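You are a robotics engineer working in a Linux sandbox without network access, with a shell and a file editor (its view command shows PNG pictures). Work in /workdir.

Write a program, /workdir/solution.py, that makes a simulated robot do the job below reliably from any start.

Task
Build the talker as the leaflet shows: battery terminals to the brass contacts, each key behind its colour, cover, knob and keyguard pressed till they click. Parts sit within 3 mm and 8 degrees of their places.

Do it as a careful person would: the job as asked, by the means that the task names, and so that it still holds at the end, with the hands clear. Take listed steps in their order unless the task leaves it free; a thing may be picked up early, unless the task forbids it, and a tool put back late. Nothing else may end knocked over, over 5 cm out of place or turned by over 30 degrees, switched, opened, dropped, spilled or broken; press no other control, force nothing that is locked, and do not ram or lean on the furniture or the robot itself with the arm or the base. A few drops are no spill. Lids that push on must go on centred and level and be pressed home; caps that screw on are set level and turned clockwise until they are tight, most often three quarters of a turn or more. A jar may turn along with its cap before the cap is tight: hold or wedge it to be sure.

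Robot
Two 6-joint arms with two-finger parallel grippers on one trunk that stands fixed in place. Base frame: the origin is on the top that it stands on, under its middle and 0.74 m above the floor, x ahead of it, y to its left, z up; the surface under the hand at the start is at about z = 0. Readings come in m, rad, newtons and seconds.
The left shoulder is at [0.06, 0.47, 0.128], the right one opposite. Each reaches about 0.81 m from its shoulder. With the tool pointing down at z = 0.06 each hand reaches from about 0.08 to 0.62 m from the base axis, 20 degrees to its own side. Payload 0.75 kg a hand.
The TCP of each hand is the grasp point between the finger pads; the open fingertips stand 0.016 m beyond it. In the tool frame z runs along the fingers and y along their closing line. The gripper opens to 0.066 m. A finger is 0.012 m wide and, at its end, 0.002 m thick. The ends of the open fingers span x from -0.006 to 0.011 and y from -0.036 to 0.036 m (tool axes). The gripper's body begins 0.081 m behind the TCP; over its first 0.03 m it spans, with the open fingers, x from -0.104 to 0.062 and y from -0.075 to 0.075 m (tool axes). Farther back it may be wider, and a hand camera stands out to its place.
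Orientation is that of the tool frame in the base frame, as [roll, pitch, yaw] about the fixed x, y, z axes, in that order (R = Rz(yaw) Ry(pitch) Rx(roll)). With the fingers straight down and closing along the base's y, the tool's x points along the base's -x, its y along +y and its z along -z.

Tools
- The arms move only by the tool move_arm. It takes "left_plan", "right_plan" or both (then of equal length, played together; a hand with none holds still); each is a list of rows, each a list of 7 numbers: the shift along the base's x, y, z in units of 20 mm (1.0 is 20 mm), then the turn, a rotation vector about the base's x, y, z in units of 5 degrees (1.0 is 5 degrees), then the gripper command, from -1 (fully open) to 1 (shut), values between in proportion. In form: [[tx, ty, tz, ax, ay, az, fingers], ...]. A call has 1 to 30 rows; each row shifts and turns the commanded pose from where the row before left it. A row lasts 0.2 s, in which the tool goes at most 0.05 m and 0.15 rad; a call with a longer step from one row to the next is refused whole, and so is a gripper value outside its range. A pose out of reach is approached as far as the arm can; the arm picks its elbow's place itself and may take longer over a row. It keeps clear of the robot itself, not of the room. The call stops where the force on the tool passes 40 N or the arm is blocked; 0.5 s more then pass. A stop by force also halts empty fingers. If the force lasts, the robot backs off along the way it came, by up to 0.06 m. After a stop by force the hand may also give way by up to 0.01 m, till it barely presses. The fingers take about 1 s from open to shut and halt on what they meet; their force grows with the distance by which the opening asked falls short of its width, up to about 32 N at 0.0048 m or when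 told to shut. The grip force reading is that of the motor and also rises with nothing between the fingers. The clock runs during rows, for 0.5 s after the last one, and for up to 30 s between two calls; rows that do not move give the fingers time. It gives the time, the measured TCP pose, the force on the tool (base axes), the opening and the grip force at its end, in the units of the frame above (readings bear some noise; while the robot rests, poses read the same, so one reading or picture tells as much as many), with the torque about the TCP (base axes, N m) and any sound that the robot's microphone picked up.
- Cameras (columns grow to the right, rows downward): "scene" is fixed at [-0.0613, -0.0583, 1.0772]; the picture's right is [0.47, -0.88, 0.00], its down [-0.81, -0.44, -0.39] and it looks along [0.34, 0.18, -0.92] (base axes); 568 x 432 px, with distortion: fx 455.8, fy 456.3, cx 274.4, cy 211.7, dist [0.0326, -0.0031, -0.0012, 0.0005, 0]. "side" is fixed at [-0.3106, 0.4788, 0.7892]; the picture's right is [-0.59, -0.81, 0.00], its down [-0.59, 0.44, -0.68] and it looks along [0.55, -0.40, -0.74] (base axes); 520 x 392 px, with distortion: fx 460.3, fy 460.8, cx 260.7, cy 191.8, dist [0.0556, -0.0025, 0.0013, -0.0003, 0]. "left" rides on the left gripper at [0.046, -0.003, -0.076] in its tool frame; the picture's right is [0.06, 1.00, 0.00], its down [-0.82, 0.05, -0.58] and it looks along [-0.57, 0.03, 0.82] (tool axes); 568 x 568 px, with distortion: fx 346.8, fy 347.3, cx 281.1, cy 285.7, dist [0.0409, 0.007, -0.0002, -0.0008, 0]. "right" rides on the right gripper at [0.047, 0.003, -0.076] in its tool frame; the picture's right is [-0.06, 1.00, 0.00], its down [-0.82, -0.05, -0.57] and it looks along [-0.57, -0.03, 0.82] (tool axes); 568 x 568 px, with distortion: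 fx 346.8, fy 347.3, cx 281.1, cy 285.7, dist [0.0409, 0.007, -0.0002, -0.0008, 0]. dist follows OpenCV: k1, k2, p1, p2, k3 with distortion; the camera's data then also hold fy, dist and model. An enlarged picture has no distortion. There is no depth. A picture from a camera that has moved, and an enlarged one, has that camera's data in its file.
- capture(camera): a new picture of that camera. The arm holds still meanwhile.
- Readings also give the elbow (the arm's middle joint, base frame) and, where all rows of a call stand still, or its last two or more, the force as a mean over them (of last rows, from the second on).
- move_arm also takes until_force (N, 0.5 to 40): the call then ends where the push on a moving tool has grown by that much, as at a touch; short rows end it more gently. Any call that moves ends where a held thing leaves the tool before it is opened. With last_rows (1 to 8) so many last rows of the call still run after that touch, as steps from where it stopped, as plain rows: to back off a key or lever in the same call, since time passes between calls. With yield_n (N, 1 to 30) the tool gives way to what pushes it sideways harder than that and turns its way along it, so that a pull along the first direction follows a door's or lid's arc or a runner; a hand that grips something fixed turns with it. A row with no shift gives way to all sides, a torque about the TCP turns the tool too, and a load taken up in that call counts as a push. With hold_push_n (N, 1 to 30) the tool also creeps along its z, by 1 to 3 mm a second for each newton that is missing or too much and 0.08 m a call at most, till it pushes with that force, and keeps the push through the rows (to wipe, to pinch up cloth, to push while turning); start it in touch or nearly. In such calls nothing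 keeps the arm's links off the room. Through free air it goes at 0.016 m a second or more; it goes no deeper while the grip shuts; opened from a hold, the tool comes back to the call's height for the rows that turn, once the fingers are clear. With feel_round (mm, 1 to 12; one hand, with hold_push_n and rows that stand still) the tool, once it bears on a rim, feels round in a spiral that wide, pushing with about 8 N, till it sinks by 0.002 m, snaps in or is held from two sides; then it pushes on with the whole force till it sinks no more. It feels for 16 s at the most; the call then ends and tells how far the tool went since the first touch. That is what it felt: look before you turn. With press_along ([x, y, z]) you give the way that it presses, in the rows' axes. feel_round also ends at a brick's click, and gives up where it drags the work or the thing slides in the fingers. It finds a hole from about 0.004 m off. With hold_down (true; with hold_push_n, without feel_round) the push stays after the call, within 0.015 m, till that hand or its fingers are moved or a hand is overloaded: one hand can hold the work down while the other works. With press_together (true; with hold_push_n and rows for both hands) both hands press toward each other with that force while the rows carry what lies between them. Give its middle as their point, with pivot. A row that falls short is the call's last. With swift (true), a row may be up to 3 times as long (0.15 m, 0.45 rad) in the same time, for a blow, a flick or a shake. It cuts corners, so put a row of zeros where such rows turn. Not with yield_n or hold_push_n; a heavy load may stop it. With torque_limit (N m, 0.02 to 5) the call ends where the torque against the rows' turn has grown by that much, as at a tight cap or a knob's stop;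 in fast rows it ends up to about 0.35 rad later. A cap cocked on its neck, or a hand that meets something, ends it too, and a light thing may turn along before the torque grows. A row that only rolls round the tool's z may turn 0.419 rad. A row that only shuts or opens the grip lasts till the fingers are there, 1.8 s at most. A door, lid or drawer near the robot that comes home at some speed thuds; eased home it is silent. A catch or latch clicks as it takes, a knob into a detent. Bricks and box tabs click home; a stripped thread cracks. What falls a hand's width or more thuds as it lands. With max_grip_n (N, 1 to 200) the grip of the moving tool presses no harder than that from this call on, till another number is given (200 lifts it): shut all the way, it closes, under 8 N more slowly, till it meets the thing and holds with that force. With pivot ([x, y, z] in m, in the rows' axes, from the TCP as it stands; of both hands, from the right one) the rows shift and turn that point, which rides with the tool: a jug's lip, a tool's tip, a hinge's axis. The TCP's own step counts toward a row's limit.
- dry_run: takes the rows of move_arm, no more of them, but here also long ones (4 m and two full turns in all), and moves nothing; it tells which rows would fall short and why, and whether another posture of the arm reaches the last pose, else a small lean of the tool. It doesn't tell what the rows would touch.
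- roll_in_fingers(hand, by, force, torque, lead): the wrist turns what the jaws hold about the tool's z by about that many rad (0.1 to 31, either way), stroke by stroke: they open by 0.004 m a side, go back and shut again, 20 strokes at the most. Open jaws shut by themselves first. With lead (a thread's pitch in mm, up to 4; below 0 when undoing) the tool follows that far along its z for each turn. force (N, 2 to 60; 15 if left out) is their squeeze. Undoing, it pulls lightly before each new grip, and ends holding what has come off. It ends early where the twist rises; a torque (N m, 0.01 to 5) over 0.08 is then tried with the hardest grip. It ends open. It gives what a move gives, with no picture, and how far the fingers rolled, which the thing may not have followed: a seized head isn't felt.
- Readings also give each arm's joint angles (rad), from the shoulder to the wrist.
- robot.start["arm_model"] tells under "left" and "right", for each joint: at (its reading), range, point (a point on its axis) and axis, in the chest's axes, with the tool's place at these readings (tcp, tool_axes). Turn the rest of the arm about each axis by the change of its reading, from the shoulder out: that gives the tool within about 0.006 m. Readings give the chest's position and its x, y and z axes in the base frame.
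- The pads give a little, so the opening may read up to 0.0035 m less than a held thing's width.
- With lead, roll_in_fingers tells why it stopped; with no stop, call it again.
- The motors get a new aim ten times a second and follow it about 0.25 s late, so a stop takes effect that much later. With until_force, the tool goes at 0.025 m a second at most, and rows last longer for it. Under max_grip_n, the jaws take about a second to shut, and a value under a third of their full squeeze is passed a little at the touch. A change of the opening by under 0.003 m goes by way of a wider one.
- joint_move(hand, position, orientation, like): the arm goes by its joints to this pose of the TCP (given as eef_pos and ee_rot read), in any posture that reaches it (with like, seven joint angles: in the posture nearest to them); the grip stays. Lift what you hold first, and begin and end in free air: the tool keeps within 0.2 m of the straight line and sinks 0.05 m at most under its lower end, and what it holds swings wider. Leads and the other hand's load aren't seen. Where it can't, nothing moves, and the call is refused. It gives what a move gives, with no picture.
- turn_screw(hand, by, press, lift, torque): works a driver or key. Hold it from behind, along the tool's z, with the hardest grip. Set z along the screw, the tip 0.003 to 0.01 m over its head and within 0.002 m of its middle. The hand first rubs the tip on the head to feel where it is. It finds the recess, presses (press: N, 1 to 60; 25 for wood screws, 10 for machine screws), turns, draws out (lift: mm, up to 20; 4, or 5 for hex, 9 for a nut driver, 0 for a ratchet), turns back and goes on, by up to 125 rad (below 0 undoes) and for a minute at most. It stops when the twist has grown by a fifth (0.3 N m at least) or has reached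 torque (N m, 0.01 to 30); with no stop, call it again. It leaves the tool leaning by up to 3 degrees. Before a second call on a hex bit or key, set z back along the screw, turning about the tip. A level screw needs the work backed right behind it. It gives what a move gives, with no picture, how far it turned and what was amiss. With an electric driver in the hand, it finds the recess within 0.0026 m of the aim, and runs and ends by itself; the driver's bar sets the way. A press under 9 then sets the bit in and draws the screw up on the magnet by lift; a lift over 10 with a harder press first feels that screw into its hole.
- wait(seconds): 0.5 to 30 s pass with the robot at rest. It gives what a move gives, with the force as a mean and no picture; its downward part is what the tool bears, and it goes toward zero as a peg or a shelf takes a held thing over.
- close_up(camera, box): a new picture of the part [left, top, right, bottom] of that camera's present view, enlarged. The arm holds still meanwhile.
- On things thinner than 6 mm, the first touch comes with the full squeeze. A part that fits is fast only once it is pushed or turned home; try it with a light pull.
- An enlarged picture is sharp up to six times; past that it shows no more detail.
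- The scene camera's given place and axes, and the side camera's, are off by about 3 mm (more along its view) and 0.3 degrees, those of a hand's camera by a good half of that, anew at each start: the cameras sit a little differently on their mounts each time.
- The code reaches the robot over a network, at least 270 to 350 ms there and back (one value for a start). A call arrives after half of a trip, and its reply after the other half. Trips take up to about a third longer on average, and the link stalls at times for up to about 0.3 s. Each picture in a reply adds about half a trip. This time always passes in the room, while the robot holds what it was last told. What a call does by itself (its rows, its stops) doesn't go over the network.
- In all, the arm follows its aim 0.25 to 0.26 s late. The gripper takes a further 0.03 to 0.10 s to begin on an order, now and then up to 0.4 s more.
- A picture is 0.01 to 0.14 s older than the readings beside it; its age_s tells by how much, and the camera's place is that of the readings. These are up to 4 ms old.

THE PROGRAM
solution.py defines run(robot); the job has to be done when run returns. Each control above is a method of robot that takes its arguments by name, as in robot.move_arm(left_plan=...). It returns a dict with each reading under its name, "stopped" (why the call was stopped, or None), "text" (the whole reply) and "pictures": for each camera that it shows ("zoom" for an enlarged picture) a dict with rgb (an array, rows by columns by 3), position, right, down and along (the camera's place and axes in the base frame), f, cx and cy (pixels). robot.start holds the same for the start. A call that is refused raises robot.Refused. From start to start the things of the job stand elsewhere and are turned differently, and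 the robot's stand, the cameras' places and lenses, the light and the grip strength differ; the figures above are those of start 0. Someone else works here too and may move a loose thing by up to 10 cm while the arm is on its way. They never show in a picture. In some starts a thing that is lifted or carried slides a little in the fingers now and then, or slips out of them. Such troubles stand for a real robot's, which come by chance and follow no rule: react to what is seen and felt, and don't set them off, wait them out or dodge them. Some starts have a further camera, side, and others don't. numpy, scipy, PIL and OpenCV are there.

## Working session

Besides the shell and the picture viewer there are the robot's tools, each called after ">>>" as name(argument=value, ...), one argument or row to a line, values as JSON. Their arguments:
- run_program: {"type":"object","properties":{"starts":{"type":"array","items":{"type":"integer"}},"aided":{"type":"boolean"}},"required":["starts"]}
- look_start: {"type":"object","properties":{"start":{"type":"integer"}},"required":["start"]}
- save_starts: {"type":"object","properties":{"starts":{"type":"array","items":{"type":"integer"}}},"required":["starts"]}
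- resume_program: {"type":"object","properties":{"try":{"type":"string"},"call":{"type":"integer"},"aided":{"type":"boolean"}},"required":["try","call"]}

Start 0 reads:
time_s: 0.0
left_eef_pos: [0.3336, 0.3303, 0.3202]
left_ee_rot: [3.14, -0.009, 3.14]
left_wrist_force: [-0.4, -0.1, 0.8]
left_ft_torque: [0.02, 0.03, 0.0]
left_gripper_width: 0.0658
left_finger_force: 0.0
left_joint angles: [0.471, -0.126, 0.0, 1.401, 0.002, 1.873, 0.469]
left_elbow: [0.0775, 0.463, 0.4314]
right_eef_pos: [0.2894, -0.0103, 0.21]
right_ee_rot: [-3.127, -0.007, -3.138]
right_wrist_force: [-1.3, -0.4, -0.8]
right_ft_torque: [0.06, -0.01, -0.01]
right_gripper_width: 0.0659
right_finger_force: 0.1
right_joint angles: [1.108, 0.639, 0.0, 0.674, 0.0, 1.845, 1.105]
right_elbow: [0.1613, -0.2663, 0.3325]
chest position: [-0.0001, -0.0, 0.128]
chest axes: [[1.0, 0.0, 0.0], [0.0, 1.0, 0.0], [0.0, 0.0, 1.0]]
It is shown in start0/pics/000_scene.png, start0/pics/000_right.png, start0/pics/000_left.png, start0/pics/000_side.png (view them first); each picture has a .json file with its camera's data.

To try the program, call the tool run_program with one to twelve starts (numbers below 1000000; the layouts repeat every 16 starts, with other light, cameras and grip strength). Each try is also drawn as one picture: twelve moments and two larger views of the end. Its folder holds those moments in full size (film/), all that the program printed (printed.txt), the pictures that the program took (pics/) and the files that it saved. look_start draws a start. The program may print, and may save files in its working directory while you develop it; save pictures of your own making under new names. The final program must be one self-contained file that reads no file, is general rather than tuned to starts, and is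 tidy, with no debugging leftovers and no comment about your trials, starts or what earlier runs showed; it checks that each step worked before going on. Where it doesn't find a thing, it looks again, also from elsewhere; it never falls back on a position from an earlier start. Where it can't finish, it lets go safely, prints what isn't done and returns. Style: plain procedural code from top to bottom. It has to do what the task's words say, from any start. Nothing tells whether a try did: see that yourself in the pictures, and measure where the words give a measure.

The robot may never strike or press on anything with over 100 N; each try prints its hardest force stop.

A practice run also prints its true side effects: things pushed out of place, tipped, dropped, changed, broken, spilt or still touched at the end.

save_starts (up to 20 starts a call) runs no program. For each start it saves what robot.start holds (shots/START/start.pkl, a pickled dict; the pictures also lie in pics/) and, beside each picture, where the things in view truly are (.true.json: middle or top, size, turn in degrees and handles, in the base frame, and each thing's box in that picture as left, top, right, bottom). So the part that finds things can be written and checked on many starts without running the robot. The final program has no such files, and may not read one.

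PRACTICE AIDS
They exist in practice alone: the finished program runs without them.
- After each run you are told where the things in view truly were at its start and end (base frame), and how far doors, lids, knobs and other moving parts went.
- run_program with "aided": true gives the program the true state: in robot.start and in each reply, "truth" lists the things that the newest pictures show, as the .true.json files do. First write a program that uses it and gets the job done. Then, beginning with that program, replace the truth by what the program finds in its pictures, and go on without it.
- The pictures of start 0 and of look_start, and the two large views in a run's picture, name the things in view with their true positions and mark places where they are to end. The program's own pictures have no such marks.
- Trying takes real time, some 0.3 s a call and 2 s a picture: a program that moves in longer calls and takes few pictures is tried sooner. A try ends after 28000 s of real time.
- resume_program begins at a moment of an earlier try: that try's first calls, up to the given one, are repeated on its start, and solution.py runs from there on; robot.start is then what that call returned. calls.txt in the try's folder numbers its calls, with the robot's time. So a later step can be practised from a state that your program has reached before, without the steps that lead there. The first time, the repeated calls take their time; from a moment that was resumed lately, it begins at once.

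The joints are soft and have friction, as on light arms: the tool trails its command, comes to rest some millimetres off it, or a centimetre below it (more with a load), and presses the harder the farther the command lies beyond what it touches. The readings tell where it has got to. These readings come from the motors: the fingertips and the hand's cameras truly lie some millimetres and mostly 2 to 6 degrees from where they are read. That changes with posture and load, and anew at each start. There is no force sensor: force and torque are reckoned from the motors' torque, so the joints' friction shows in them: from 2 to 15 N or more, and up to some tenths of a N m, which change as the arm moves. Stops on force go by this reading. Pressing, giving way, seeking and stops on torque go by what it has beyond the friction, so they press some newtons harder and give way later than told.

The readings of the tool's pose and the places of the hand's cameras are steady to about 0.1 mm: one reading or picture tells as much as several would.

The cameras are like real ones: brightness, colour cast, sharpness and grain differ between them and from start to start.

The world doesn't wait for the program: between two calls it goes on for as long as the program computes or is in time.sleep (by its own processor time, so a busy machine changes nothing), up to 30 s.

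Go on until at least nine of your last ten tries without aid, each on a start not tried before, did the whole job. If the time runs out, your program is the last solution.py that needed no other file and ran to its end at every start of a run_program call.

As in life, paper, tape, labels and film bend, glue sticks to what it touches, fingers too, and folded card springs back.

```bash
cd /workdir; ls -laR . | head -50; cat start0/pics/*.json; nproc; free -g; python3 -c "import cv2, scipy, numpy; print(cv2.__version__, scipy.__version__, numpy.__version__)"
```

```text
.:
total 16
drwxr-xr-x  4 agent agent 4096 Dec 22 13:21 .
drwxr-xr-x 22 root  root  4096 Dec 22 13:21 ..
drwxr-xr-x  2 agent agent 4096 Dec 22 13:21 pics
drwxr-xr-x  3 agent agent 4096 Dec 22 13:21 start0

./pics:
total 8
drwxr-xr-x 2 agent agent 4096 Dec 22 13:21 .
drwxr-xr-x 4 agent agent 4096 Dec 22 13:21 ..

./start0:
total 12
drwxr-xr-x 3 agent agent 4096 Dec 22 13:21 .
drwxr-xr-x 4 agent agent 4096 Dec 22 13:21 ..
drwxr-xr-x 2 agent agent 4096 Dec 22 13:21 pics

./start0/pics:
total 1392
drwxr-xr-x 2 agent agent   4096 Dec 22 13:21 .
drwxr-xr-x 3 agent agent   4096 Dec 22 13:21 ..
-rw-r--r-- 1 agent agent    275 Jan  1  1970 000_left.json
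-rw-r--r-- 1 agent agent 355668 Jan  1  1970 000_left.png
-rw-r--r-- 1 agent agent    279 Jan  1  1970 000_right.json
-rw-r--r-- 1 agent agent 406015 Jan  1  1970 000_right.png
-rw-r--r-- 1 agent agent    277 Jan  1  1970 000_scene.json
-rw-r--r-- 1 agent agent 334248 Jan  1  1970 000_scene.png
-rw-r--r-- 1 agent agent    279 Jan  1  1970 000_side.json
-rw-r--r-- 1 agent agent 298130 Jan  1  1970 000_side.png
{"position": [0.2881, 0.3273, 0.3962], "right": [-0.0579, 0.9983, 0.0022], "down": [0.8217, 0.0464, 0.5679], "along": [0.5669, 0.0347, -0.823], "f": 346.8, "cx": 281.1, "cy": 285.7, "fy": 347.3, "dist": [0.0409, 0.007, -0.0002, -0.0008, 0], "model": "radial", "age_s": 0.094}{"position": [0.2439, -0.0061, 0.2862], "right": [0.0571, 0.9983, -0.0148], "down": [0.8213, -0.0386, 0.5692], "along": [0.5677, -0.0446, -0.8221], "f": 346.8, "cx": 281.1, "cy": 285.7, "fy": 347.3, "dist": [0.0409, 0.007, -0.0002, -0.0008, 0], "model": "radial", "age_s": 0.088}{"position": [-0.0613, -0.0583, 1.0772], "right": [0.473, -0.881, 0.0], "down": [-0.8111, -0.4355, -0.3905], "along": [0.3441, 0.1847, -0.9206], "f": 455.8, "cx": 274.4, "cy": 211.7, "fy": 456.3, "dist": [0.0326, -0.0031, -0.0012, 0.0005, 0], "model": "radial", "age_s": 0.102}{"position": [-0.3106, 0.4788, 0.7892], "right": [-0.5918, -0.8061, 0.0], "down": [-0.5926, 0.4351, -0.6779], "along": [0.5465, -0.4012, -0.7351], "f": 460.3, "cx": 260.7, "cy": 191.8, "fy": 460.8, "dist": [0.0556, -0.0025, 0.0013, -0.0003, 0], "model": "radial", "age_s": 0.107}2
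               total        used        free      shared  buff/cache   available
Mem:               3           0           3           0           0           3
Swap:              0           0           0
4.12.0 1.16.1 2.3.5
```

View /workdir/start0/pics/000_scene.png

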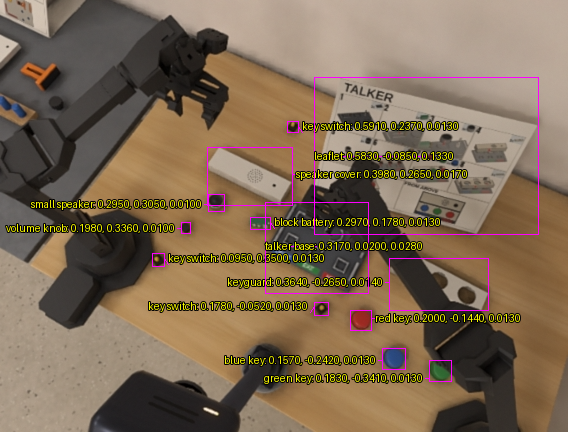

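View /workdir/start0/pics/000_right.png

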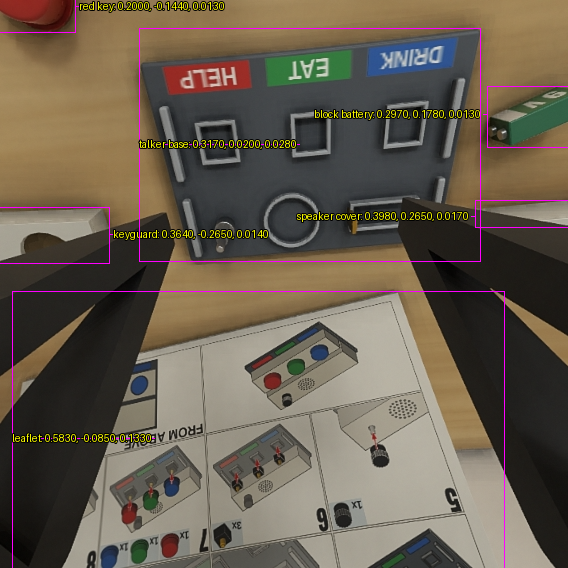

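View /workdir/start0/pics/000_left.png

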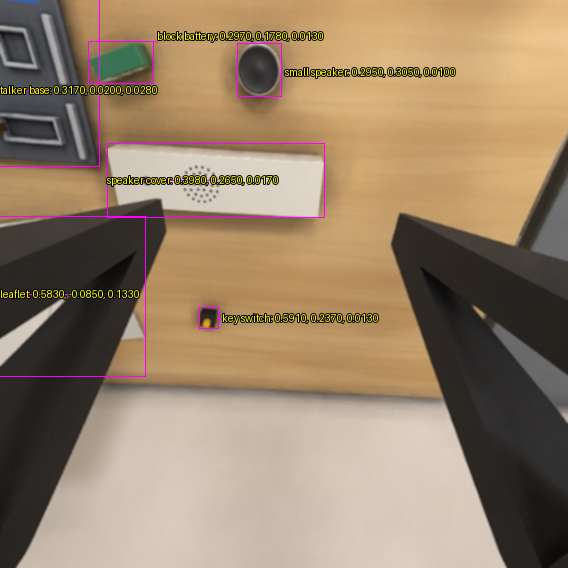

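View /workdir/start0/pics/000_side.png

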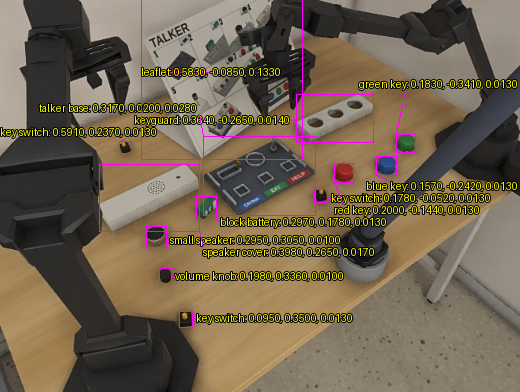

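>>> save_starts(
  starts=[0,1,2,3,4,5,6,7,8,9,10,11,12,13,14,15],
)

```text
shots/0: start.pkl, pics/000_scene.true.json, pics/000_right.true.json, pics/000_left.true.json, pics/000_side.true.json
shots/1: start.pkl, pics/000_scene.true.json, pics/000_right.true.json, pics/000_left.true.json, pics/000_side.true.json
shots/2: start.pkl, pics/000_scene.true.json, pics/000_right.true.json, pics/000_left.true.json, pics/000_side.true.json
shots/3: start.pkl, pics/000_scene.true.json, pics/000_right.true.json, pics/000_left.true.json, pics/000_side.true.json
shots/4: start.pkl, pics/000_scene.true.json, pics/000_right.true.json, pics/000_left.true.json, pics/000_side.true.json
shots/5: start.pkl, pics/000_scene.true.json, pics/000_right.true.json, pics/000_left.true.json, pics/000_side.true.json
shots/6: start.pkl, pics/000_scene.true.json, pics/000_right.true.json, pics/000_left.true.json, pics/000_side.true.json
shots/7: start.pkl, pics/000_scene.true.json, pics/000_right.true.json, pics/000_left.true.json, pics/000_side.true.json
shots/8: start.pkl, pics/000_scene.true.json, pics/000_right.true.json, pics/000_left.true.json, pics/000_side.true.json
shots/9: start.pkl, pics/000_scene.true.json, pics/000_right.true.json, pics/000_left.true.json, pics/000_side.true.json
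shots/10: start.pkl, pics/000_scene.true.json, pics/000_right.true.json, pics/000_left.true.json, pics/000_side.true.json
shots/11: start.pkl, pics/000_scene.true.json, pics/000_right.true.json, pics/000_left.true.json, pics/000_side.true.json
shots/12: start.pkl, pics/000_scene.true.json, pics/000_right.true.json, pics/000_left.true.json, pics/000_side.true.json
shots/13: start.pkl, pics/000_scene.true.json, pics/000_right.true.json, pics/000_left.true.json, pics/000_side.true.json
shots/14: start.pkl, pics/000_scene.true.json, pics/000_right.true.json, pics/000_left.true.json, pics/000_side.true.json
shots/15: start.pkl, pics/000_scene.true.json, pics/000_right.true.json, pics/000_left.true.json, pics/000_side.true.json
```

```bash
cd /workdir; ls -R shots/0 shots/1; cat shots/0/pics/000_scene.true.json; echo; python3 -c "
import pickle
d=pickle.load(open('shots/0/start.pkl','rb'))
for k,v in d.items():
    if k=='pictures':
        for c,p in v.items(): print(c,{a:(b if a!='rgb' else b.shape) for a,b in p.items()})
    else: print(k,v)
"
```

```text
shots/0:
pics
start.pkl

shots/0/pics:
000_left.json
000_left.png
000_left.true.json
000_right.json
000_right.png
000_right.true.json
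000_scene.json
000_scene.png
000_scene.true.json
000_side.json
000_side.png
000_side.true.json

shots/1:
pics
start.pkl

shots/1/pics:
000_left.json
000_left.png
000_left.true.json
000_right.json
000_right.png
000_right.true.json
000_scene.json
000_scene.png
000_scene.true.json
000_side.json
000_side.png
000_side.true.json
{"time_s": 0.0, "things": [{"name": "block battery", "centre": [0.297, 0.178, 0.013], "size": [0.048, 0.018, 0.026], "yaw": -71.0, "tilt": 0, "foot_top_z": [0.0, 0.027], "box": [250, 217, 270, 229]}, {"name": "small speaker", "centre": [0.295, 0.305, 0.01], "size": [0.04, 0.04, 0.02], "yaw": 171.0, "tilt": 0, "foot_top_z": [0.0, 0.02], "box": [208, 194, 224, 211]}, {"name": "key switch", "centre": [0.591, 0.237, 0.013], "size": [0.022, 0.022, 0.026], "yaw": -97.0, "tilt": 0, "foot_top_z": [0.0, 0.026], "box": [287, 121, 298, 132]}, {"name": "blue key", "centre": [0.157, -0.242, 0.013], "size": [0.046, 0.046, 0.026], "yaw": -92.0, "tilt": 0, "foot_top_z": [0.0, 0.026], "box": [382, 348, 405, 369]}, {"name": "key switch", "centre": [0.178, -0.052, 0.013], "size": [0.022, 0.022, 0.026], "yaw": 155.0, "tilt": 0, "foot_top_z": [0.0, 0.026], "box": [314, 302, 328, 315]}, {"name": "green key", "centre": [0.183, -0.341, 0.013], "size": [0.046, 0.046, 0.026], "yaw": -103.0, "tilt": 0, "foot_top_z": [0.0, 0.026], "box": [429, 360, 451, 381]}, {"name": "key switch", "centre": [0.095, 0.35, 0.013], "size": [0.022, 0.022, 0.026], "yaw": 150.0, "tilt": 0, "foot_top_z": [0.0, 0.026], "box": [152, 253, 164, 266]}, {"name": "red key", "centre": [0.2, -0.144, 0.013], "size": [0.046, 0.046, 0.026], "yaw": -109.0, "tilt": 0, "foot_top_z": [0.0, 0.026], "box": [350, 310, 371, 330]}, {"name": "speaker cover", "centre": [0.398, 0.265, 0.017], "size": [0.216, 0.058, 0.034], "yaw":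 -90.0, "tilt": 0, "foot_top_z": [0.0, 0.034], "box": [207, 147, 292, 205]}, {"name": "volume knob", "centre": [0.198, 0.336, 0.01], "size": [0.023, 0.023, 0.019], "yaw": 6.0, "tilt": 0, "foot_top_z": [0.0, 0.019], "box": [181, 222, 190, 233]}, {"name": "keyguard", "centre": [0.364, -0.265, 0.014], "size": [0.216, 0.058, 0.028], "yaw": -92.0, "tilt": 0, "foot_top_z": [0.0, 0.028], "box": [389, 258, 488, 310]}, {"name": "talker base", "centre": [0.317, 0.02, 0.028], "size": [0.224, 0.15, 0.055], "yaw": -90.0, "tilt": 0, "foot_top_z": [0.0, 0.055], "box": [265, 202, 368, 293]}, {"name": "leaflet", "centre": [0.583, -0.085, 0.133], "size": [0.42, 0.193, 0.265], "yaw": -79.0, "tilt": 0, "foot_top_z": [0.0, 0.265], "box": [314, 77, 538, 234]}]}
stopped None
text time_s: 0.0
left_eef_pos: [0.3336, 0.3303, 0.3202]
left_ee_rot: [3.14, -0.009, 3.14]
left_wrist_force: [-0.4, -0.1, 0.8]
left_ft_torque: [0.02, 0.03, 0.0]
left_gripper_width: 0.0658
left_finger_force: 0.0
left_joint angles: [0.471, -0.126, 0.0, 1.401, 0.002, 1.873, 0.469]
left_elbow: [0.0775, 0.463, 0.4314]
right_eef_pos: [0.2894, -0.0103, 0.21]
right_ee_rot: [-3.127, -0.007, -3.138]
right_wrist_force: [-1.3, -0.4, -0.8]
right_ft_torque: [0.06, -0.01, -0.01]
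right_gripper_width: 0.0659
right_finger_force: 0.1
right_joint angles: [1.108, 0.639, 0.0, 0.674, 0.0, 1.845, 1.105]
right_elbow: [0.1613, -0.2663, 0.3325]
chest position: [-0.0001, -0.0, 0.128]
chest axes: [[1.0, 0.0, 0.0], [0.0, 1.0, 0.0], [0.0, 0.0, 1.0]]
time_s 0.0
left_eef_pos [0.3336, 0.3303, 0.3202]
left_ee_rot [3.14, -0.009, 3.14]
left_wrist_force [-0.4, -0.1, 0.8]
left_ft_torque [0.02, 0.03, 0.0]
left_gripper_width 0.0658
left_finger_force 0.0
left_joint angles [0.471, -0.126, 0.0, 1.401, 0.002, 1.873, 0.469]
left_elbow [0.0775, 0.463, 0.4314]
right_eef_pos [0.2894, -0.0103, 0.21]
right_ee_rot [-3.127, -0.007, -3.138]
right_wrist_force [-1.3, -0.4, -0.8]
right_ft_torque [0.06, -0.01, -0.01]
right_gripper_width 0.0659
right_finger_force 0.1
right_joint angles [1.108, 0.639, 0.0, 0.674, 0.0, 1.845, 1.105]
right_elbow [0.1613, -0.2663, 0.3325]
chest position [-0.0001, -0.0, 0.128]
chest axes [[1.0, 0.0, 0.0], [0.0, 1.0, 0.0], [0.0, 0.0, 1.0]]
scene {'position': array([-0.0613, -0.0583,  1.0772]), 'right': array([ 0.473, -0.881,  0.   ]), 'down': array([-0.8111, -0.4355, -0.3905]), 'along': array([ 0.3441,  0.1847, -0.9206]), 'f': 455.8, 'cx': 274.4, 'cy': 211.7, 'fy': 456.3, 'dist': array([ 0.0326, -0.0031, -0.0012,  0.0005,  0.    ]), 'model': 'radial', 'age_s': 0.102, 'rgb': (432, 568, 3)}
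right {'position': array([ 0.2439, -0.0061,  0.2862]), 'right': array([ 0.0571,  0.9983, -0.0148]), 'down': array([ 0.8213, -0.0386,  0.5692]), 'along': array([ 0.5677, -0.0446, -0.8221]), 'f': 346.8, 'cx': 281.1, 'cy': 285.7, 'fy': 347.3, 'dist': array([ 0.0409,  0.007 , -0.0002, -0.0008,  0.    ]), 'model': 'radial', 'age_s': 0.088, 'rgb': (568, 568, 3)}
left {'position': array([0.2881, 0.3273, 0.3962]), 'right': array([-0.0579,  0.9983,  0.0022]), 'down': array([0.8217, 0.0464, 0.5679]), 'along': array([ 0.5669,  0.0347, -0.823 ]), 'f': 346.8, 'cx': 281.1, 'cy': 285.7, 'fy': 347.3, 'dist': array([ 0.0409,  0.007 , -0.0002, -0.0008,  0.    ]), 'model': 'radial', 'age_s': 0.094, 'rgb': (568, 568, 3)}
side {'position': array([-0.3106,  0.4788,  0.7892]), 'right': array([-0.5918, -0.8061,  0.    ]), 'down': array([-0.5926,  0.4351, -0.6779]), 'along': array([ 0.5465, -0.4012, -0.7351]), 'f': 460.3, 'cx': 260.7, 'cy': 191.8, 'fy': 460.8, 'dist': array([ 0.0556, -0.0025,  0.0013, -0.0003,  0.    ]), 'model': 'radial', 'age_s': 0.107, 'rgb': (392, 520, 3)}
arm_model {'left': {'at': [0.47106, -0.12479, 0.0, 1.40202, 0.00227, 1.87326, 0.46949], 'range': [[-3.05433, 3.05433], [-1.81514, 1.22173], [0.0, 0.0], [0.03491, 3.10669], [-3.05433, 3.05433], [-1.8326, 2.19911], [-3.05433, 3.05433]], 'point': [[0.06, 0.47, -0.048], [0.06, 0.47, 0.0], [0.06, 0.47, 0.0], [0.0794, 0.4601, 0.3051], [0.25, 0.3733, 0.363], [0.3353, 0.3298, 0.3919], [0.3343, 0.33, 0.2872]], 'axis': [[0.0, 0.0, -1.0], [0.4538, 0.8911, 0.0], [0.0, 0.0, 0.0], [0.4538, 0.8911, 0.0], [-0.853, 0.4344, -0.2894], [0.4544, 0.8908, -0.0021], [0.0089, -0.0022, 1.0]], 'slides': [False, False, False, False, False, False, False], 'tcp': [0.3335, 0.3302, 0.1922], 'tool_axes': [[-1.0, 0.0015, 0.0081], [0.0015, 1.0, 0.0021], [-0.0081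, 0.0022, -1.0]]}, 'right': {'at': [1.10759, 0.63949, 0.0, 0.67405, 0.0007, 1.84429, 1.10392], 'range': [[-3.05433, 3.05433], [-1.81514, 1.22173], [0.0, 0.0], [0.03491, 3.10669], [-3.05433, 3.05433], [-1.8326, 2.19911], [-3.05433, 3.05433]], 'point': [[0.06, -0.47, -0.048], [0.06, -0.47, 0.0], [0.06, -0.47, 0.0], [0.1613, -0.2671, 0.2052], [0.2477, -0.0941, 0.2562], [0.2909, -0.0075, 0.2816], [0.2901, -0.009, 0.1769]], 'axis': [[0.0, 0.0, 1.0], [-0.8947, 0.4468, 0.0], [0.0, 0.0, 0.0], [-0.8947, 0.4468, 0.0], [0.432, 0.8652, 0.2546], [-0.8947, 0.4466, 0.0006], [-0.0077, -0.0141, -0.9999]], 'slides': [False, False, False, False, False, False, False], 'tcp': [0.2895, -0.0103, 0.0819], 'tool_axes': [[-1.0, -0.003, 0.0069], [-0.0031, 0.9999, -0.014], [-0.0069, -0.0141, -0.9999]]}}
```

```bash
cd /workdir; python3 -c "
import pickle, json, glob
for s in range(16):
    th={}
    seen=[]
    for f in sorted(glob.glob(f'shots/{s}/pics/*.true.json')):
        for t in json.load(open(f))['things']:
            k=(t['name'],tuple(t['centre']))
            if k not in th: th[k]=t
    d=pickle.load(open(f'shots/{s}/start.pkl','rb'))
    print('==',s,list(d['pictures']),d['left_eef_pos'],d['right_eef_pos'],d['arm_model']['left']['point'][1],d['arm_model']['right']['point'][1], d['chest position'], d['pictures']['scene']['position'])
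    for k in sorted(th):
        t=th[k]; print('   ',t['name'],t['centre'],t['size'],t['yaw'],{a:b for a,b in t.items() if a not in ('name','centre','size','yaw','box','foot_top_z','tilt')} or '')
" | head -130
python3 -c "
from PIL import Image
ims=[Image.open(f'shots/{s}/pics/000_scene.png') for s in range(16)]
print([i.size for i in ims])
for k in range(2):
    W=Image.new('RGB',(568*3,432*3))
    for i,im in enumerate(ims[k*9:k*9+9]): W.paste(im,((i%3)*568,(i//3)*432))
    W.save(f'pics/scene_m{k}.png')
"
```

```text
== 0 ['scene', 'right', 'left', 'side'] [0.3336, 0.3303, 0.3202] [0.2894, -0.0103, 0.21] [0.06, 0.47, 0.0] [0.06, -0.47, 0.0] [-0.0001, -0.0, 0.128] [-0.0613 -0.0583  1.0772]
    block battery [0.297, 0.178, 0.013] [0.048, 0.018, 0.026] -71.0 
    blue key [0.157, -0.242, 0.013] [0.046, 0.046, 0.026] -92.0 
    green key [0.183, -0.341, 0.013] [0.046, 0.046, 0.026] -103.0 
    key switch [0.095, 0.35, 0.013] [0.022, 0.022, 0.026] 150.0 
    key switch [0.178, -0.052, 0.013] [0.022, 0.022, 0.026] 155.0 
    key switch [0.591, 0.237, 0.013] [0.022, 0.022, 0.026] -97.0 
    keyguard [0.364, -0.265, 0.014] [0.216, 0.058, 0.028] -92.0 
    leaflet [0.583, -0.085, 0.133] [0.42, 0.193, 0.265] -79.0 
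    red key [0.2, -0.144, 0.013] [0.046, 0.046, 0.026] -109.0 
    small speaker [0.295, 0.305, 0.01] [0.04, 0.04, 0.02] 171.0 
    speaker cover [0.398, 0.265, 0.017] [0.216, 0.058, 0.034] -90.0 
    talker base [0.317, 0.02, 0.028] [0.224, 0.15, 0.055] -90.0 
    volume knob [0.198, 0.336, 0.01] [0.023, 0.023, 0.019] 6.0 
== 1 ['scene', 'right', 'left', 'side'] [0.4039, 0.3487, 0.2692] [0.3518, -0.0399, 0.2102] [0.06, 0.47, 0.0] [0.06, -0.47, 0.0] [0.0001, 0.0, 0.1279] [0.387  0.1167 1.4969]
    block battery [0.1, 0.12, 0.013] [0.048, 0.018, 0.026] -128.0 
    blue key [0.121, -0.242, 0.013] [0.046, 0.046, 0.026] 148.0 
    green key [0.192, -0.409, 0.013] [0.046, 0.046, 0.026] -68.0 
    key switch [0.161, 0.213, 0.013] [0.022, 0.022, 0.026] -137.0 
    key switch [0.239, 0.22, 0.013] [0.022, 0.022, 0.026] -17.0 
    key switch [0.419, -0.035, 0.013] [0.022, 0.022, 0.026] 55.0 
    keyguard [0.369, -0.274, 0.014] [0.216, 0.058, 0.028] -91.0 
    leaflet [0.556, -0.096, 0.133] [0.42, 0.193, 0.265] -88.0 
    red key [0.202, -0.212, 0.013] [0.046, 0.046, 0.026] -108.0 
    small speaker [0.107, -0.109, 0.01] [0.04, 0.04, 0.02] -98.0 
    speaker cover [0.437, 0.247, 0.017] [0.216, 0.058, 0.034] -62.0 
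    talker base [0.267, -0.03, 0.028] [0.224, 0.15, 0.055] -90.0 
    volume knob [0.293, 0.315, 0.01] [0.023, 0.023, 0.019] -167.0 
== 2 ['scene', 'right', 'left', 'side'] [0.2783, 0.2195, 0.3194] [0.3499, -0.0537, 0.2102] [0.06, 0.47, 0.0] [0.06, -0.47, 0.0] [-0.0001, -0.0001, 0.128] [ 0.3091 -0.0177  1.1014]
    block battery [0.202, 0.136, 0.013] [0.048, 0.018, 0.026] -46.0 
    blue key [0.116, -0.214, 0.013] [0.046, 0.046, 0.026] -65.0 
    green key [0.221, -0.428, 0.013] [0.046, 0.046, 0.026] -61.0 
    key switch [0.205, 0.202, 0.013] [0.022, 0.022, 0.026] -94.0 
    key switch [0.208, 0.271, 0.013] [0.022, 0.022, 0.026] 122.0 
    key switch [0.387, 0.04, 0.013] [0.022, 0.022, 0.026] -1.0 
    keyguard [0.337, -0.341, 0.014] [0.216, 0.058, 0.028] -75.0 
    leaflet [0.551, -0.012, 0.133] [0.42, 0.193, 0.265] -92.0 
    red key [0.133, -0.101, 0.013] [0.046, 0.046, 0.026] -99.0 
    small speaker [0.024, 0.093, 0.01] [0.04, 0.04, 0.02] 14.0 
    speaker cover [0.342, 0.264, 0.017] [0.216, 0.058, 0.034] -93.0 
    talker base [0.267, -0.03, 0.028] [0.224, 0.15, 0.055] -90.0 
    volume knob [0.238, 0.316, 0.01] [0.023, 0.023, 0.019] -92.0 
== 3 ['scene', 'right', 'left', 'side'] [0.298, 0.373, 0.2625] [0.2892, -0.0189, 0.2106] [0.06, 0.47, 0.0] [0.06, -0.47, 0.0] [0.0, 0.0001, 0.1281] [0.0426 0.0862 1.113 ]
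    block battery [0.14, 0.18, 0.013] [0.048, 0.018, 0.026] -99.0 
    blue key [0.144, -0.218, 0.013] [0.046, 0.046, 0.026] -59.0 
    green key [0.204, -0.336, 0.013] [0.046, 0.046, 0.026] -69.0 
    key switch [0.194, 0.128, 0.013] [0.022, 0.022, 0.026] -104.0 
    key switch [0.248, 0.278, 0.013] [0.022, 0.022, 0.026] -62.0 
    key switch [0.265, 0.209, 0.013] [0.022, 0.022, 0.026] -18.0 
    keyguard [0.385, -0.263, 0.014] [0.216, 0.058, 0.028] -95.0 
    leaflet [0.587, -0.043, 0.133] [0.42, 0.193, 0.265] -95.0 
    red key [0.284, -0.183, 0.013] [0.046, 0.046, 0.026] -157.0 
    small speaker [0.138, 0.064, 0.01] [0.04, 0.04, 0.02] -37.0 
    speaker cover [0.397, 0.326, 0.017] [0.216, 0.058, 0.034] -96.0 
    talker base [0.317, 0.02, 0.028] [0.224, 0.15, 0.055] -90.0 
    volume knob [0.29, 0.336, 0.01] [0.023, 0.023, 0.019] 135.0 
== 4 ['scene', 'right', 'left', 'side'] [0.2698, 0.229, 0.3188] [0.3964, -0.6082, 0.1907] [0.06, 0.47, 0.0] [0.06, -0.47, 0.0] [0.0, -0.0, 0.1279] [-0.3116  0.0948  1.4457]
    block battery [0.261, 0.178, 0.013] [0.048, 0.018, 0.026] -49.0 
    blue key [0.334, -0.354, 0.013] [0.046, 0.046, 0.026] -77.0 
    green key [0.358, -0.48, 0.013] [0.046, 0.046, 0.026] -140.0 
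    key switch [0.059, 0.258, 0.013] [0.022, 0.022, 0.026] -66.0 
    key switch [0.094, 0.013, 0.013] [0.022, 0.022, 0.026] 103.0 
    key switch [0.359, 0.379, 0.013] [0.022, 0.022, 0.026] -122.0 
    keyguard [0.45, -0.301, 0.014] [0.216, 0.058, 0.028] -80.0 
    red key [0.269, -0.223, 0.013] [0.046, 0.046, 0.026] -91.0 
    small speaker [0.483, 0.142, 0.01] [0.04, 0.04, 0.02] -154.0 
    speaker cover [0.37, 0.218, 0.017] [0.216, 0.058, 0.034] -96.0 
    talker base [0.317, -0.03, 0.028] [0.224, 0.15, 0.055] -90.0 
    volume knob [0.113, 0.272, 0.01] [0.023, 0.023, 0.019] -64.0 
== 5 ['scene', 'right', 'left', 'side'] [0.374, 0.2395, 0.2125] [0.3538, -0.025, 0.2099] [0.06, 0.47, 0.0] [0.06, -0.47, 0.0] [0.0002, 0.0002, 0.1279] [-0.0878 -0.087   1.1151]
    block battery [0.264, 0.19, 0.013] [0.048, 0.018, 0.026] -47.0 
    blue key [0.203, -0.261, 0.013] [0.046, 0.046, 0.026] -90.0 
    green key [0.233, -0.429, 0.013] [0.046, 0.046, 0.026] 107.0 
    key switch [0.122, 0.229, 0.013] [0.022, 0.022, 0.026] 115.0 
    key switch [0.323, 0.318, 0.013] [0.022, 0.022, 0.026] -1.0 
    key switch [0.473, -0.044, 0.013] [0.022, 0.022, 0.026] -46.0 
    keyguard [0.442, -0.321, 0.014] [0.216, 0.058, 0.028] -75.0 
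    leaflet [0.615, -0.017, 0.133] [0.42, 0.193, 0.265] -90.0 
    red key [0.295, -0.222, 0.013] [0.046, 0.046, 0.026] -86.0 
    small speaker [0.462, 0.035, 0.01] [0.04, 0.04, 0.02] 91.0 
    speaker cover [0.429, 0.254, 0.017] [0.216, 0.058, 0.034] -76.0 
    talker base [0.317, -0.03, 0.028] [0.224, 0.15, 0.055] -90.0 
    volume knob [0.267, 0.302, 0.01] [0.023, 0.023, 0.019] 36.0 
== 6 ['scene', 'right', 'left', 'side'] [0.3126, 0.2786, 0.2554] [0.3528, -0.0399, 0.2127] [0.06, 0.47, 0.0] [0.06, -0.47, 0.0] [-0.0001, -0.0001, 0.1281] [-0.1757 -0.1104  1.3884]
    block battery [0.215, 0.15, 0.013] [0.048, 0.018, 0.026] -87.0 
    blue key [0.172, -0.229, 0.013] [0.046, 0.046, 0.026] -65.0 
    green key [0.207, -0.397, 0.013] [0.046, 0.046, 0.026] 80.0 
    key switch [0.278, 0.202, 0.013] [0.022, 0.022, 0.026] 69.0 
    key switch [0.459, 0.109, 0.013] [0.022, 0.022, 0.026] -170.0 
    key switch [0.459, 0.195, 0.013] [0.022, 0.022, 0.026] 180.0 
    keyguard [0.392, -0.265, 0.014] [0.216, 0.058, 0.028] -83.0 
    leaflet [0.606, 0.043, 0.133] [0.42, 0.193, 0.265] -91.0 
    red key [0.153, -0.089, 0.013] [0.046, 0.046, 0.026] -125.0 
    small speaker [0.217, 0.451, 0.01] [0.04, 0.04, 0.02] -35.0 
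    speaker cover [0.378, 0.27, 0.017] [0.216, 0.058, 0.034] -86.0 
    talker base [0.317, 0.02, 0.028] [0.224, 0.15, 0.055] -90.0 
    volume knob [0.338, 0.443, 0.01] [0.023, 0.023, 0.019] -55.0 
== 7 ['scene', 'right', 'left', 'side'] [0.3183, 0.1567, 0.2866] [0.3369, -0.1092, 0.2117] [0.06, 0.47, 0.0] [0.06, -0.47, 0.0] [-0.0002, -0.0001, 0.1279] [-0.1357 -0.1493  1.059 ]
    block battery [0.118, 0.119, 0.013] [0.048, 0.018, 0.026] -104.0 
    blue key [0.179, -0.251, 0.013] [0.046, 0.046, 0.026] -118.0 
    green key [0.28, -0.365, 0.013] [0.046, 0.046, 0.026] -95.0 
    key switch [0.171, 0.104, 0.013] [0.022, 0.022, 0.026] 128.0 
    key switch [0.263, -0.135, 0.013] [0.022, 0.022, 0.026] -40.0 
    key switch [0.433, 0.052, 0.013] [0.022, 0.022, 0.026] -164.0 
    keyguard [0.378, -0.287, 0.014] [0.216, 0.058, 0.028] -77.0 
    leaflet [0.579, 0.014, 0.133] [0.42, 0.193, 0.265] -86.0 
    red key [0.196, -0.166, 0.013] [0.046, 0.046, 0.026] 90.0 
    small speaker [0.517, 0.33, 0.01] [0.04, 0.04, 0.02] -179.0 
    speaker cover [0.413, 0.321, 0.017] [0.216, 0.058, 0.034] -88.0 
    talker base [0.317, 0.02, 0.028] [0.224, 0.15, 0.055] -90.0 
    volume knob [0.19, 0.302, 0.01] [0.023, 0.023, 0.019] -82.0 
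== 8 ['scene', 'right', 'left', 'side'] [0.3367, 0.4252, 0.3369] [0.3961, -0.4698, 0.205] [0.06, 0.47, 0.0] [0.06, -0.47, 0.0] [0.0, -0.0, 0.128] [-0.1127 -0.2191  1.1167]
    block battery [0.246, 0.242, 0.013] [0.048, 0.018, 0.026] -69.0 
    blue key [0.205, -0.139, 0.013] [0.046, 0.046, 0.026] -54.0 
    green key [0.292, -0.353, 0.013] [0.046, 0.046, 0.026] -179.0 
    key switch [0.097, 0.282, 0.013] [0.022, 0.022, 0.026] -53.0 
    key switch [0.111, 0.048, 0.013] [0.022, 0.022, 0.026] 16.0 
    key switch [0.164, 0.315, 0.013] [0.022, 0.022, 0.026] -108.0 
    keyguard [0.41, -0.25, 0.014] [0.216, 0.058, 0.028] 82.0 
    red key [0.31, -0.176, 0.013] [0.046, 0.046, 0.026] 42.0 
    small speaker [0.185, 0.055, 0.01] [0.04, 0.04, 0.02] -122.0 
    speaker cover [0.42, 0.33, 0.017] [0.216, 0.058, 0.034] -96.0 
    volume knob [0.341, 0.328, 0.01] [0.023, 0.023, 0.019] -129.0 
== 9 ['scene', 'right', 'left', 'side'] [0.2848, 0.307, 0.3392] [0.2898, -0.003, 0.2095] [0.06, 0.47, 0.0] [0.06, -0.47, 0.0] [0.0001, -0.0001, 0.1281] [-0.2546  0.2278  1.3816]
    block battery [0.14, 0.088, 0.013] [0.048, 0.018, 0.026] -70.0 
    blue key [0.169, -0.332, 0.013] [0.046, 0.046, 0.026] -176.0 
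    green key [0.193, -0.42, 0.013] [0.046, 0.046, 0.026] -65.0 
    key switch [0.1, 0.162, 0.013] [0.022, 0.022, 0.026] 38.0 
    key switch [0.254, 0.271, 0.013] [0.022, 0.022, 0.026] 52.0 
    key switch [0.257, 0.176, 0.013] [0.022, 0.022, 0.026] -23.0 
[(568, 432), (568, 432), (568, 432), (568, 432), (568, 432), (568, 432), (568, 432), (568, 432), (568, 432), (568, 432), (568, 432), (568, 432), (568, 432), (568, 432), (568, 432), (568, 432)]
```

View /workdir/pics/scene_m0.png

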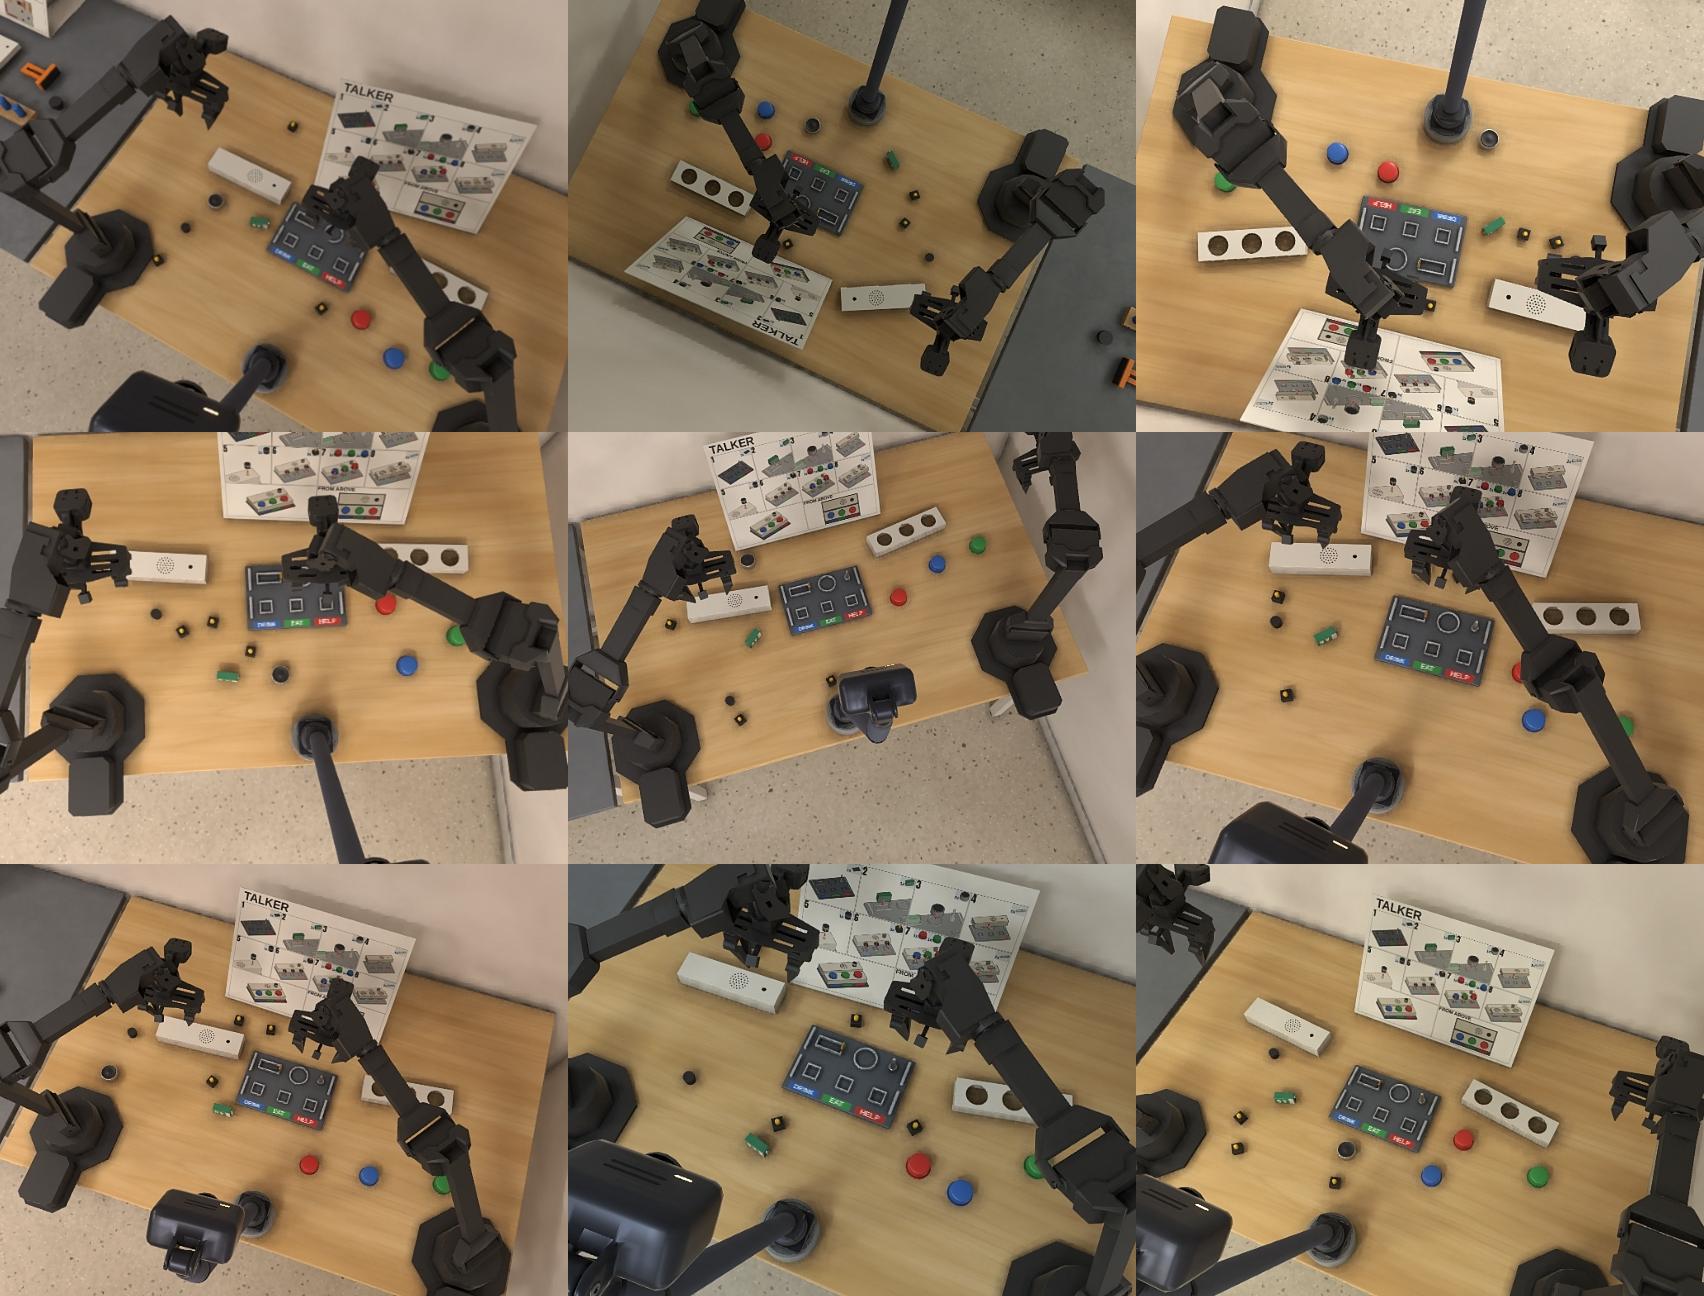

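```bash
cd /workdir; python3 -c "
import pickle, json, glob
for s in range(9,16):
    th={}
    seen=[]
    for f in sorted(glob.glob(f'shots/{s}/pics/*.true.json')):
        for t in json.load(open(f))['things']:
            k=(t['name'],tuple(t['centre']))
            if k not in th: th[k]=t
    d=pickle.load(open(f'shots/{s}/start.pkl','rb'))
    print('==',s,list(d['pictures']),d['left_eef_pos'],d['right_eef_pos'],d['arm_model']['left']['point'][1], d['pictures']['scene']['position'],d['pictures']['scene']['f'],d['pictures']['left']['f'])
    print('; '.join(f\"{th[k]['name']} {th[k]['centre'][:2]} {th[k]['yaw']}\" for k in sorted(th)))
"
cat > solution.py <<'EOF'
import numpy as np, pickle
def run(robot):
    print(robot.start.get('truth'))
    r = robot.move_arm(right_plan=[[0,-2,0.5,0,0,0,-1]]*10, left_plan=[[0,1,0,0,0,0,-1]]*10)
    print(r['text']); print(list(r['pictures']))
    th = robot.capture(camera='scene')['truth']
    for t in th:
        print(t)
    lf=[t for t in th if t['name']=='leaflet'][0]
    l,t,rr,b=lf['box']
    r=robot.close_up(camera='scene',box=lf['box'])
    print(r['text'],{k:(v if k!='rgb' else v.shape) for k,v in r['pictures']['zoom'].items()})
    mx=(l+rr)//2;my=(t+b)//2
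    for bx in ([l,t,mx+10,my+10],[mx-10,t,rr,my+30],[l,my-10,mx+10,b],[mx-10,my-10,rr,b]):
        robot.close_up(camera='scene',box=bx)
    for t in th:
        if t['name']!='leaflet':
            l,tt,rr,b=t['box']
            cx=(l+rr)//2;cy=(tt+b)//2;h=max(rr-l,b-tt,60)//2+8
            r=robot.close_up(camera='scene',box=[cx-h,cy-h,cx+h,cy+h])
            print(t['name'],r['time_s'],{k:(v if k!='rgb' else v.shape) for k,v in r['pictures']['zoom'].items()})
EOF
```

```text
== 9 ['scene', 'right', 'left', 'side'] [0.2848, 0.307, 0.3392] [0.2898, -0.003, 0.2095] [0.06, 0.47, 0.0] [-0.2546  0.2278  1.3816] 591.5 346.8
block battery [0.14, 0.088] -70.0; blue key [0.169, -0.332] -176.0; green key [0.193, -0.42] -65.0; key switch [0.1, 0.162] 38.0; key switch [0.254, 0.271] 52.0; key switch [0.257, 0.176] -23.0; keyguard [0.351, -0.29] -107.0; leaflet [0.575, -0.078] -90.0; red key [0.12, -0.23] -93.0; small speaker [0.408, -0.035] -39.0; speaker cover [0.403, 0.231] -105.0; talker base [0.267, -0.03] -90.0; volume knob [0.061, 0.297] -3.0
== 10 ['scene', 'right', 'left', 'side'] [0.3441, 0.4506, 0.2711] [0.3959, -0.4702, 0.2046] [0.06, 0.47, 0.0] [-0.0949  0.0148  1.1152] 484.0 346.8
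block battery [0.227, 0.253] -92.0; blue key [0.207, -0.238] -96.0; green key [0.209, -0.422] 12.0; key switch [0.092, 0.336] -3.0; key switch [0.188, -0.019] -155.0; key switch [0.312, 0.403] -103.0; keyguard [0.384, -0.222] -91.0; leaflet [0.599, -0.083] -86.0; red key [0.302, -0.145] -74.0; small speaker [0.449, 0.471] 162.0; speaker cover [0.484, 0.245] -153.0; volume knob [0.17, 0.299] -126.0
== 11 ['scene', 'right', 'left', 'side'] [0.3198, 0.2697, 0.2855] [0.3517, -0.0436, 0.2101] [0.06, 0.47, 0.0] [-0.0551  0.0704  1.1022] 526.8 346.8
block battery [0.065, 0.081] -55.0; blue key [0.13, -0.25] -95.0; green key [0.122, -0.319] -11.0; key switch [0.113, 0.203] 142.0; key switch [0.227, 0.287] -87.0; key switch [0.333, -0.066] 85.0; keyguard [0.301, -0.253] 108.0; leaflet [0.499, 0.022] -87.0; red key [0.076, -0.177] -122.0; small speaker [0.219, 0.192] -120.0; speaker cover [0.319, 0.296] -99.0; talker base [0.217, 0.02] -90.0; volume knob [0.164, 0.305] 145.0
== 12 ['scene', 'right', 'left', 'side'] [0.304, 0.3993, 0.2921] [0.2894, -0.0164, 0.2102] [0.06, 0.47, 0.0] [-0.2181 -0.1609  1.4093] 591.5 346.8
block battery [0.287, 0.251] -10.0; blue key [0.152, -0.191] -106.0; green key [0.212, -0.459] -109.0; key switch [0.165, 0.124] -100.0; key switch [0.194, -0.022] -166.0; key switch [0.274, 0.452] 125.0; keyguard [0.338, -0.242] -92.0; leaflet [0.624, 0.027] -90.0; red key [0.247, -0.164] -177.0; small speaker [0.138, 0.257] -44.0; speaker cover [0.42, 0.311] -93.0; talker base [0.317, 0.02] -90.0; volume knob [0.237, 0.295] 4.0
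== 13 ['scene', 'right', 'left', 'side'] [0.3014, 0.1864, 0.266] [0.3489, -0.0609, 0.2346] [0.06, 0.47, 0.0] [0.4492 0.0692 1.4728] 591.5 346.8
block battery [0.294, 0.121] -139.0; blue key [0.138, -0.317] -178.0; green key [0.222, -0.309] -95.0; key switch [0.039, 0.292] 167.0; key switch [0.406, 0.051] -168.0; key switch [0.422, 0.102] -113.0; keyguard [0.31, -0.303] -93.0; leaflet [0.554, -0.042] -90.0; red key [0.136, -0.155] -83.0; small speaker [0.221, 0.432] -75.0; speaker cover [0.408, 0.288] 31.0; talker base [0.267, -0.03] -90.0; volume knob [0.072, 0.23] 162.0
== 14 ['scene', 'right', 'left', 'side'] [0.2869, 0.305, 0.297] [0.289, -0.0223, 0.2324] [0.06, 0.47, 0.0] [-0.3395 -0.1726  1.429 ] 591.5 346.8
block battery [0.231, 0.202] 116.0; blue key [0.111, -0.281] -60.0; green key [0.313, -0.521] 114.0; key switch [0.134, 0.054] -2.0; key switch [0.23, 0.288] 158.0; key switch [0.268, 0.341] 143.0; keyguard [0.37, -0.304] -114.0; leaflet [0.555, 0.074] -92.0; red key [0.228, -0.219] -94.0; small speaker [0.399, 0.034] -38.0; speaker cover [0.369, 0.28] -99.0; talker base [0.267, -0.03] -90.0; volume knob [0.106, 0.315] -53.0
== 15 ['scene', 'right', 'left', 'side'] [0.2699, 0.4007, 0.2902] [0.2899, 0.0018, 0.2095] [0.06, 0.47, 0.0] [0.0174 0.0753 1.1763] 482.7 346.8
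block battery [0.193, 0.124] -67.0; blue key [0.188, -0.196] -161.0; green key [0.312, -0.46] 155.0; key switch [0.053, 0.11] 130.0; key switch [0.184, 0.445] -32.0; key switch [0.509, 0.298] 34.0; keyguard [0.403, -0.253] -78.0; leaflet [0.605, -0.021] -95.0; red key [0.302, -0.198] -63.0; small speaker [0.241, 0.2] 15.0; speaker cover [0.395, 0.314] -107.0; talker base [0.317, 0.02] -90.0; volume knob [0.284, 0.26] 169.0
```

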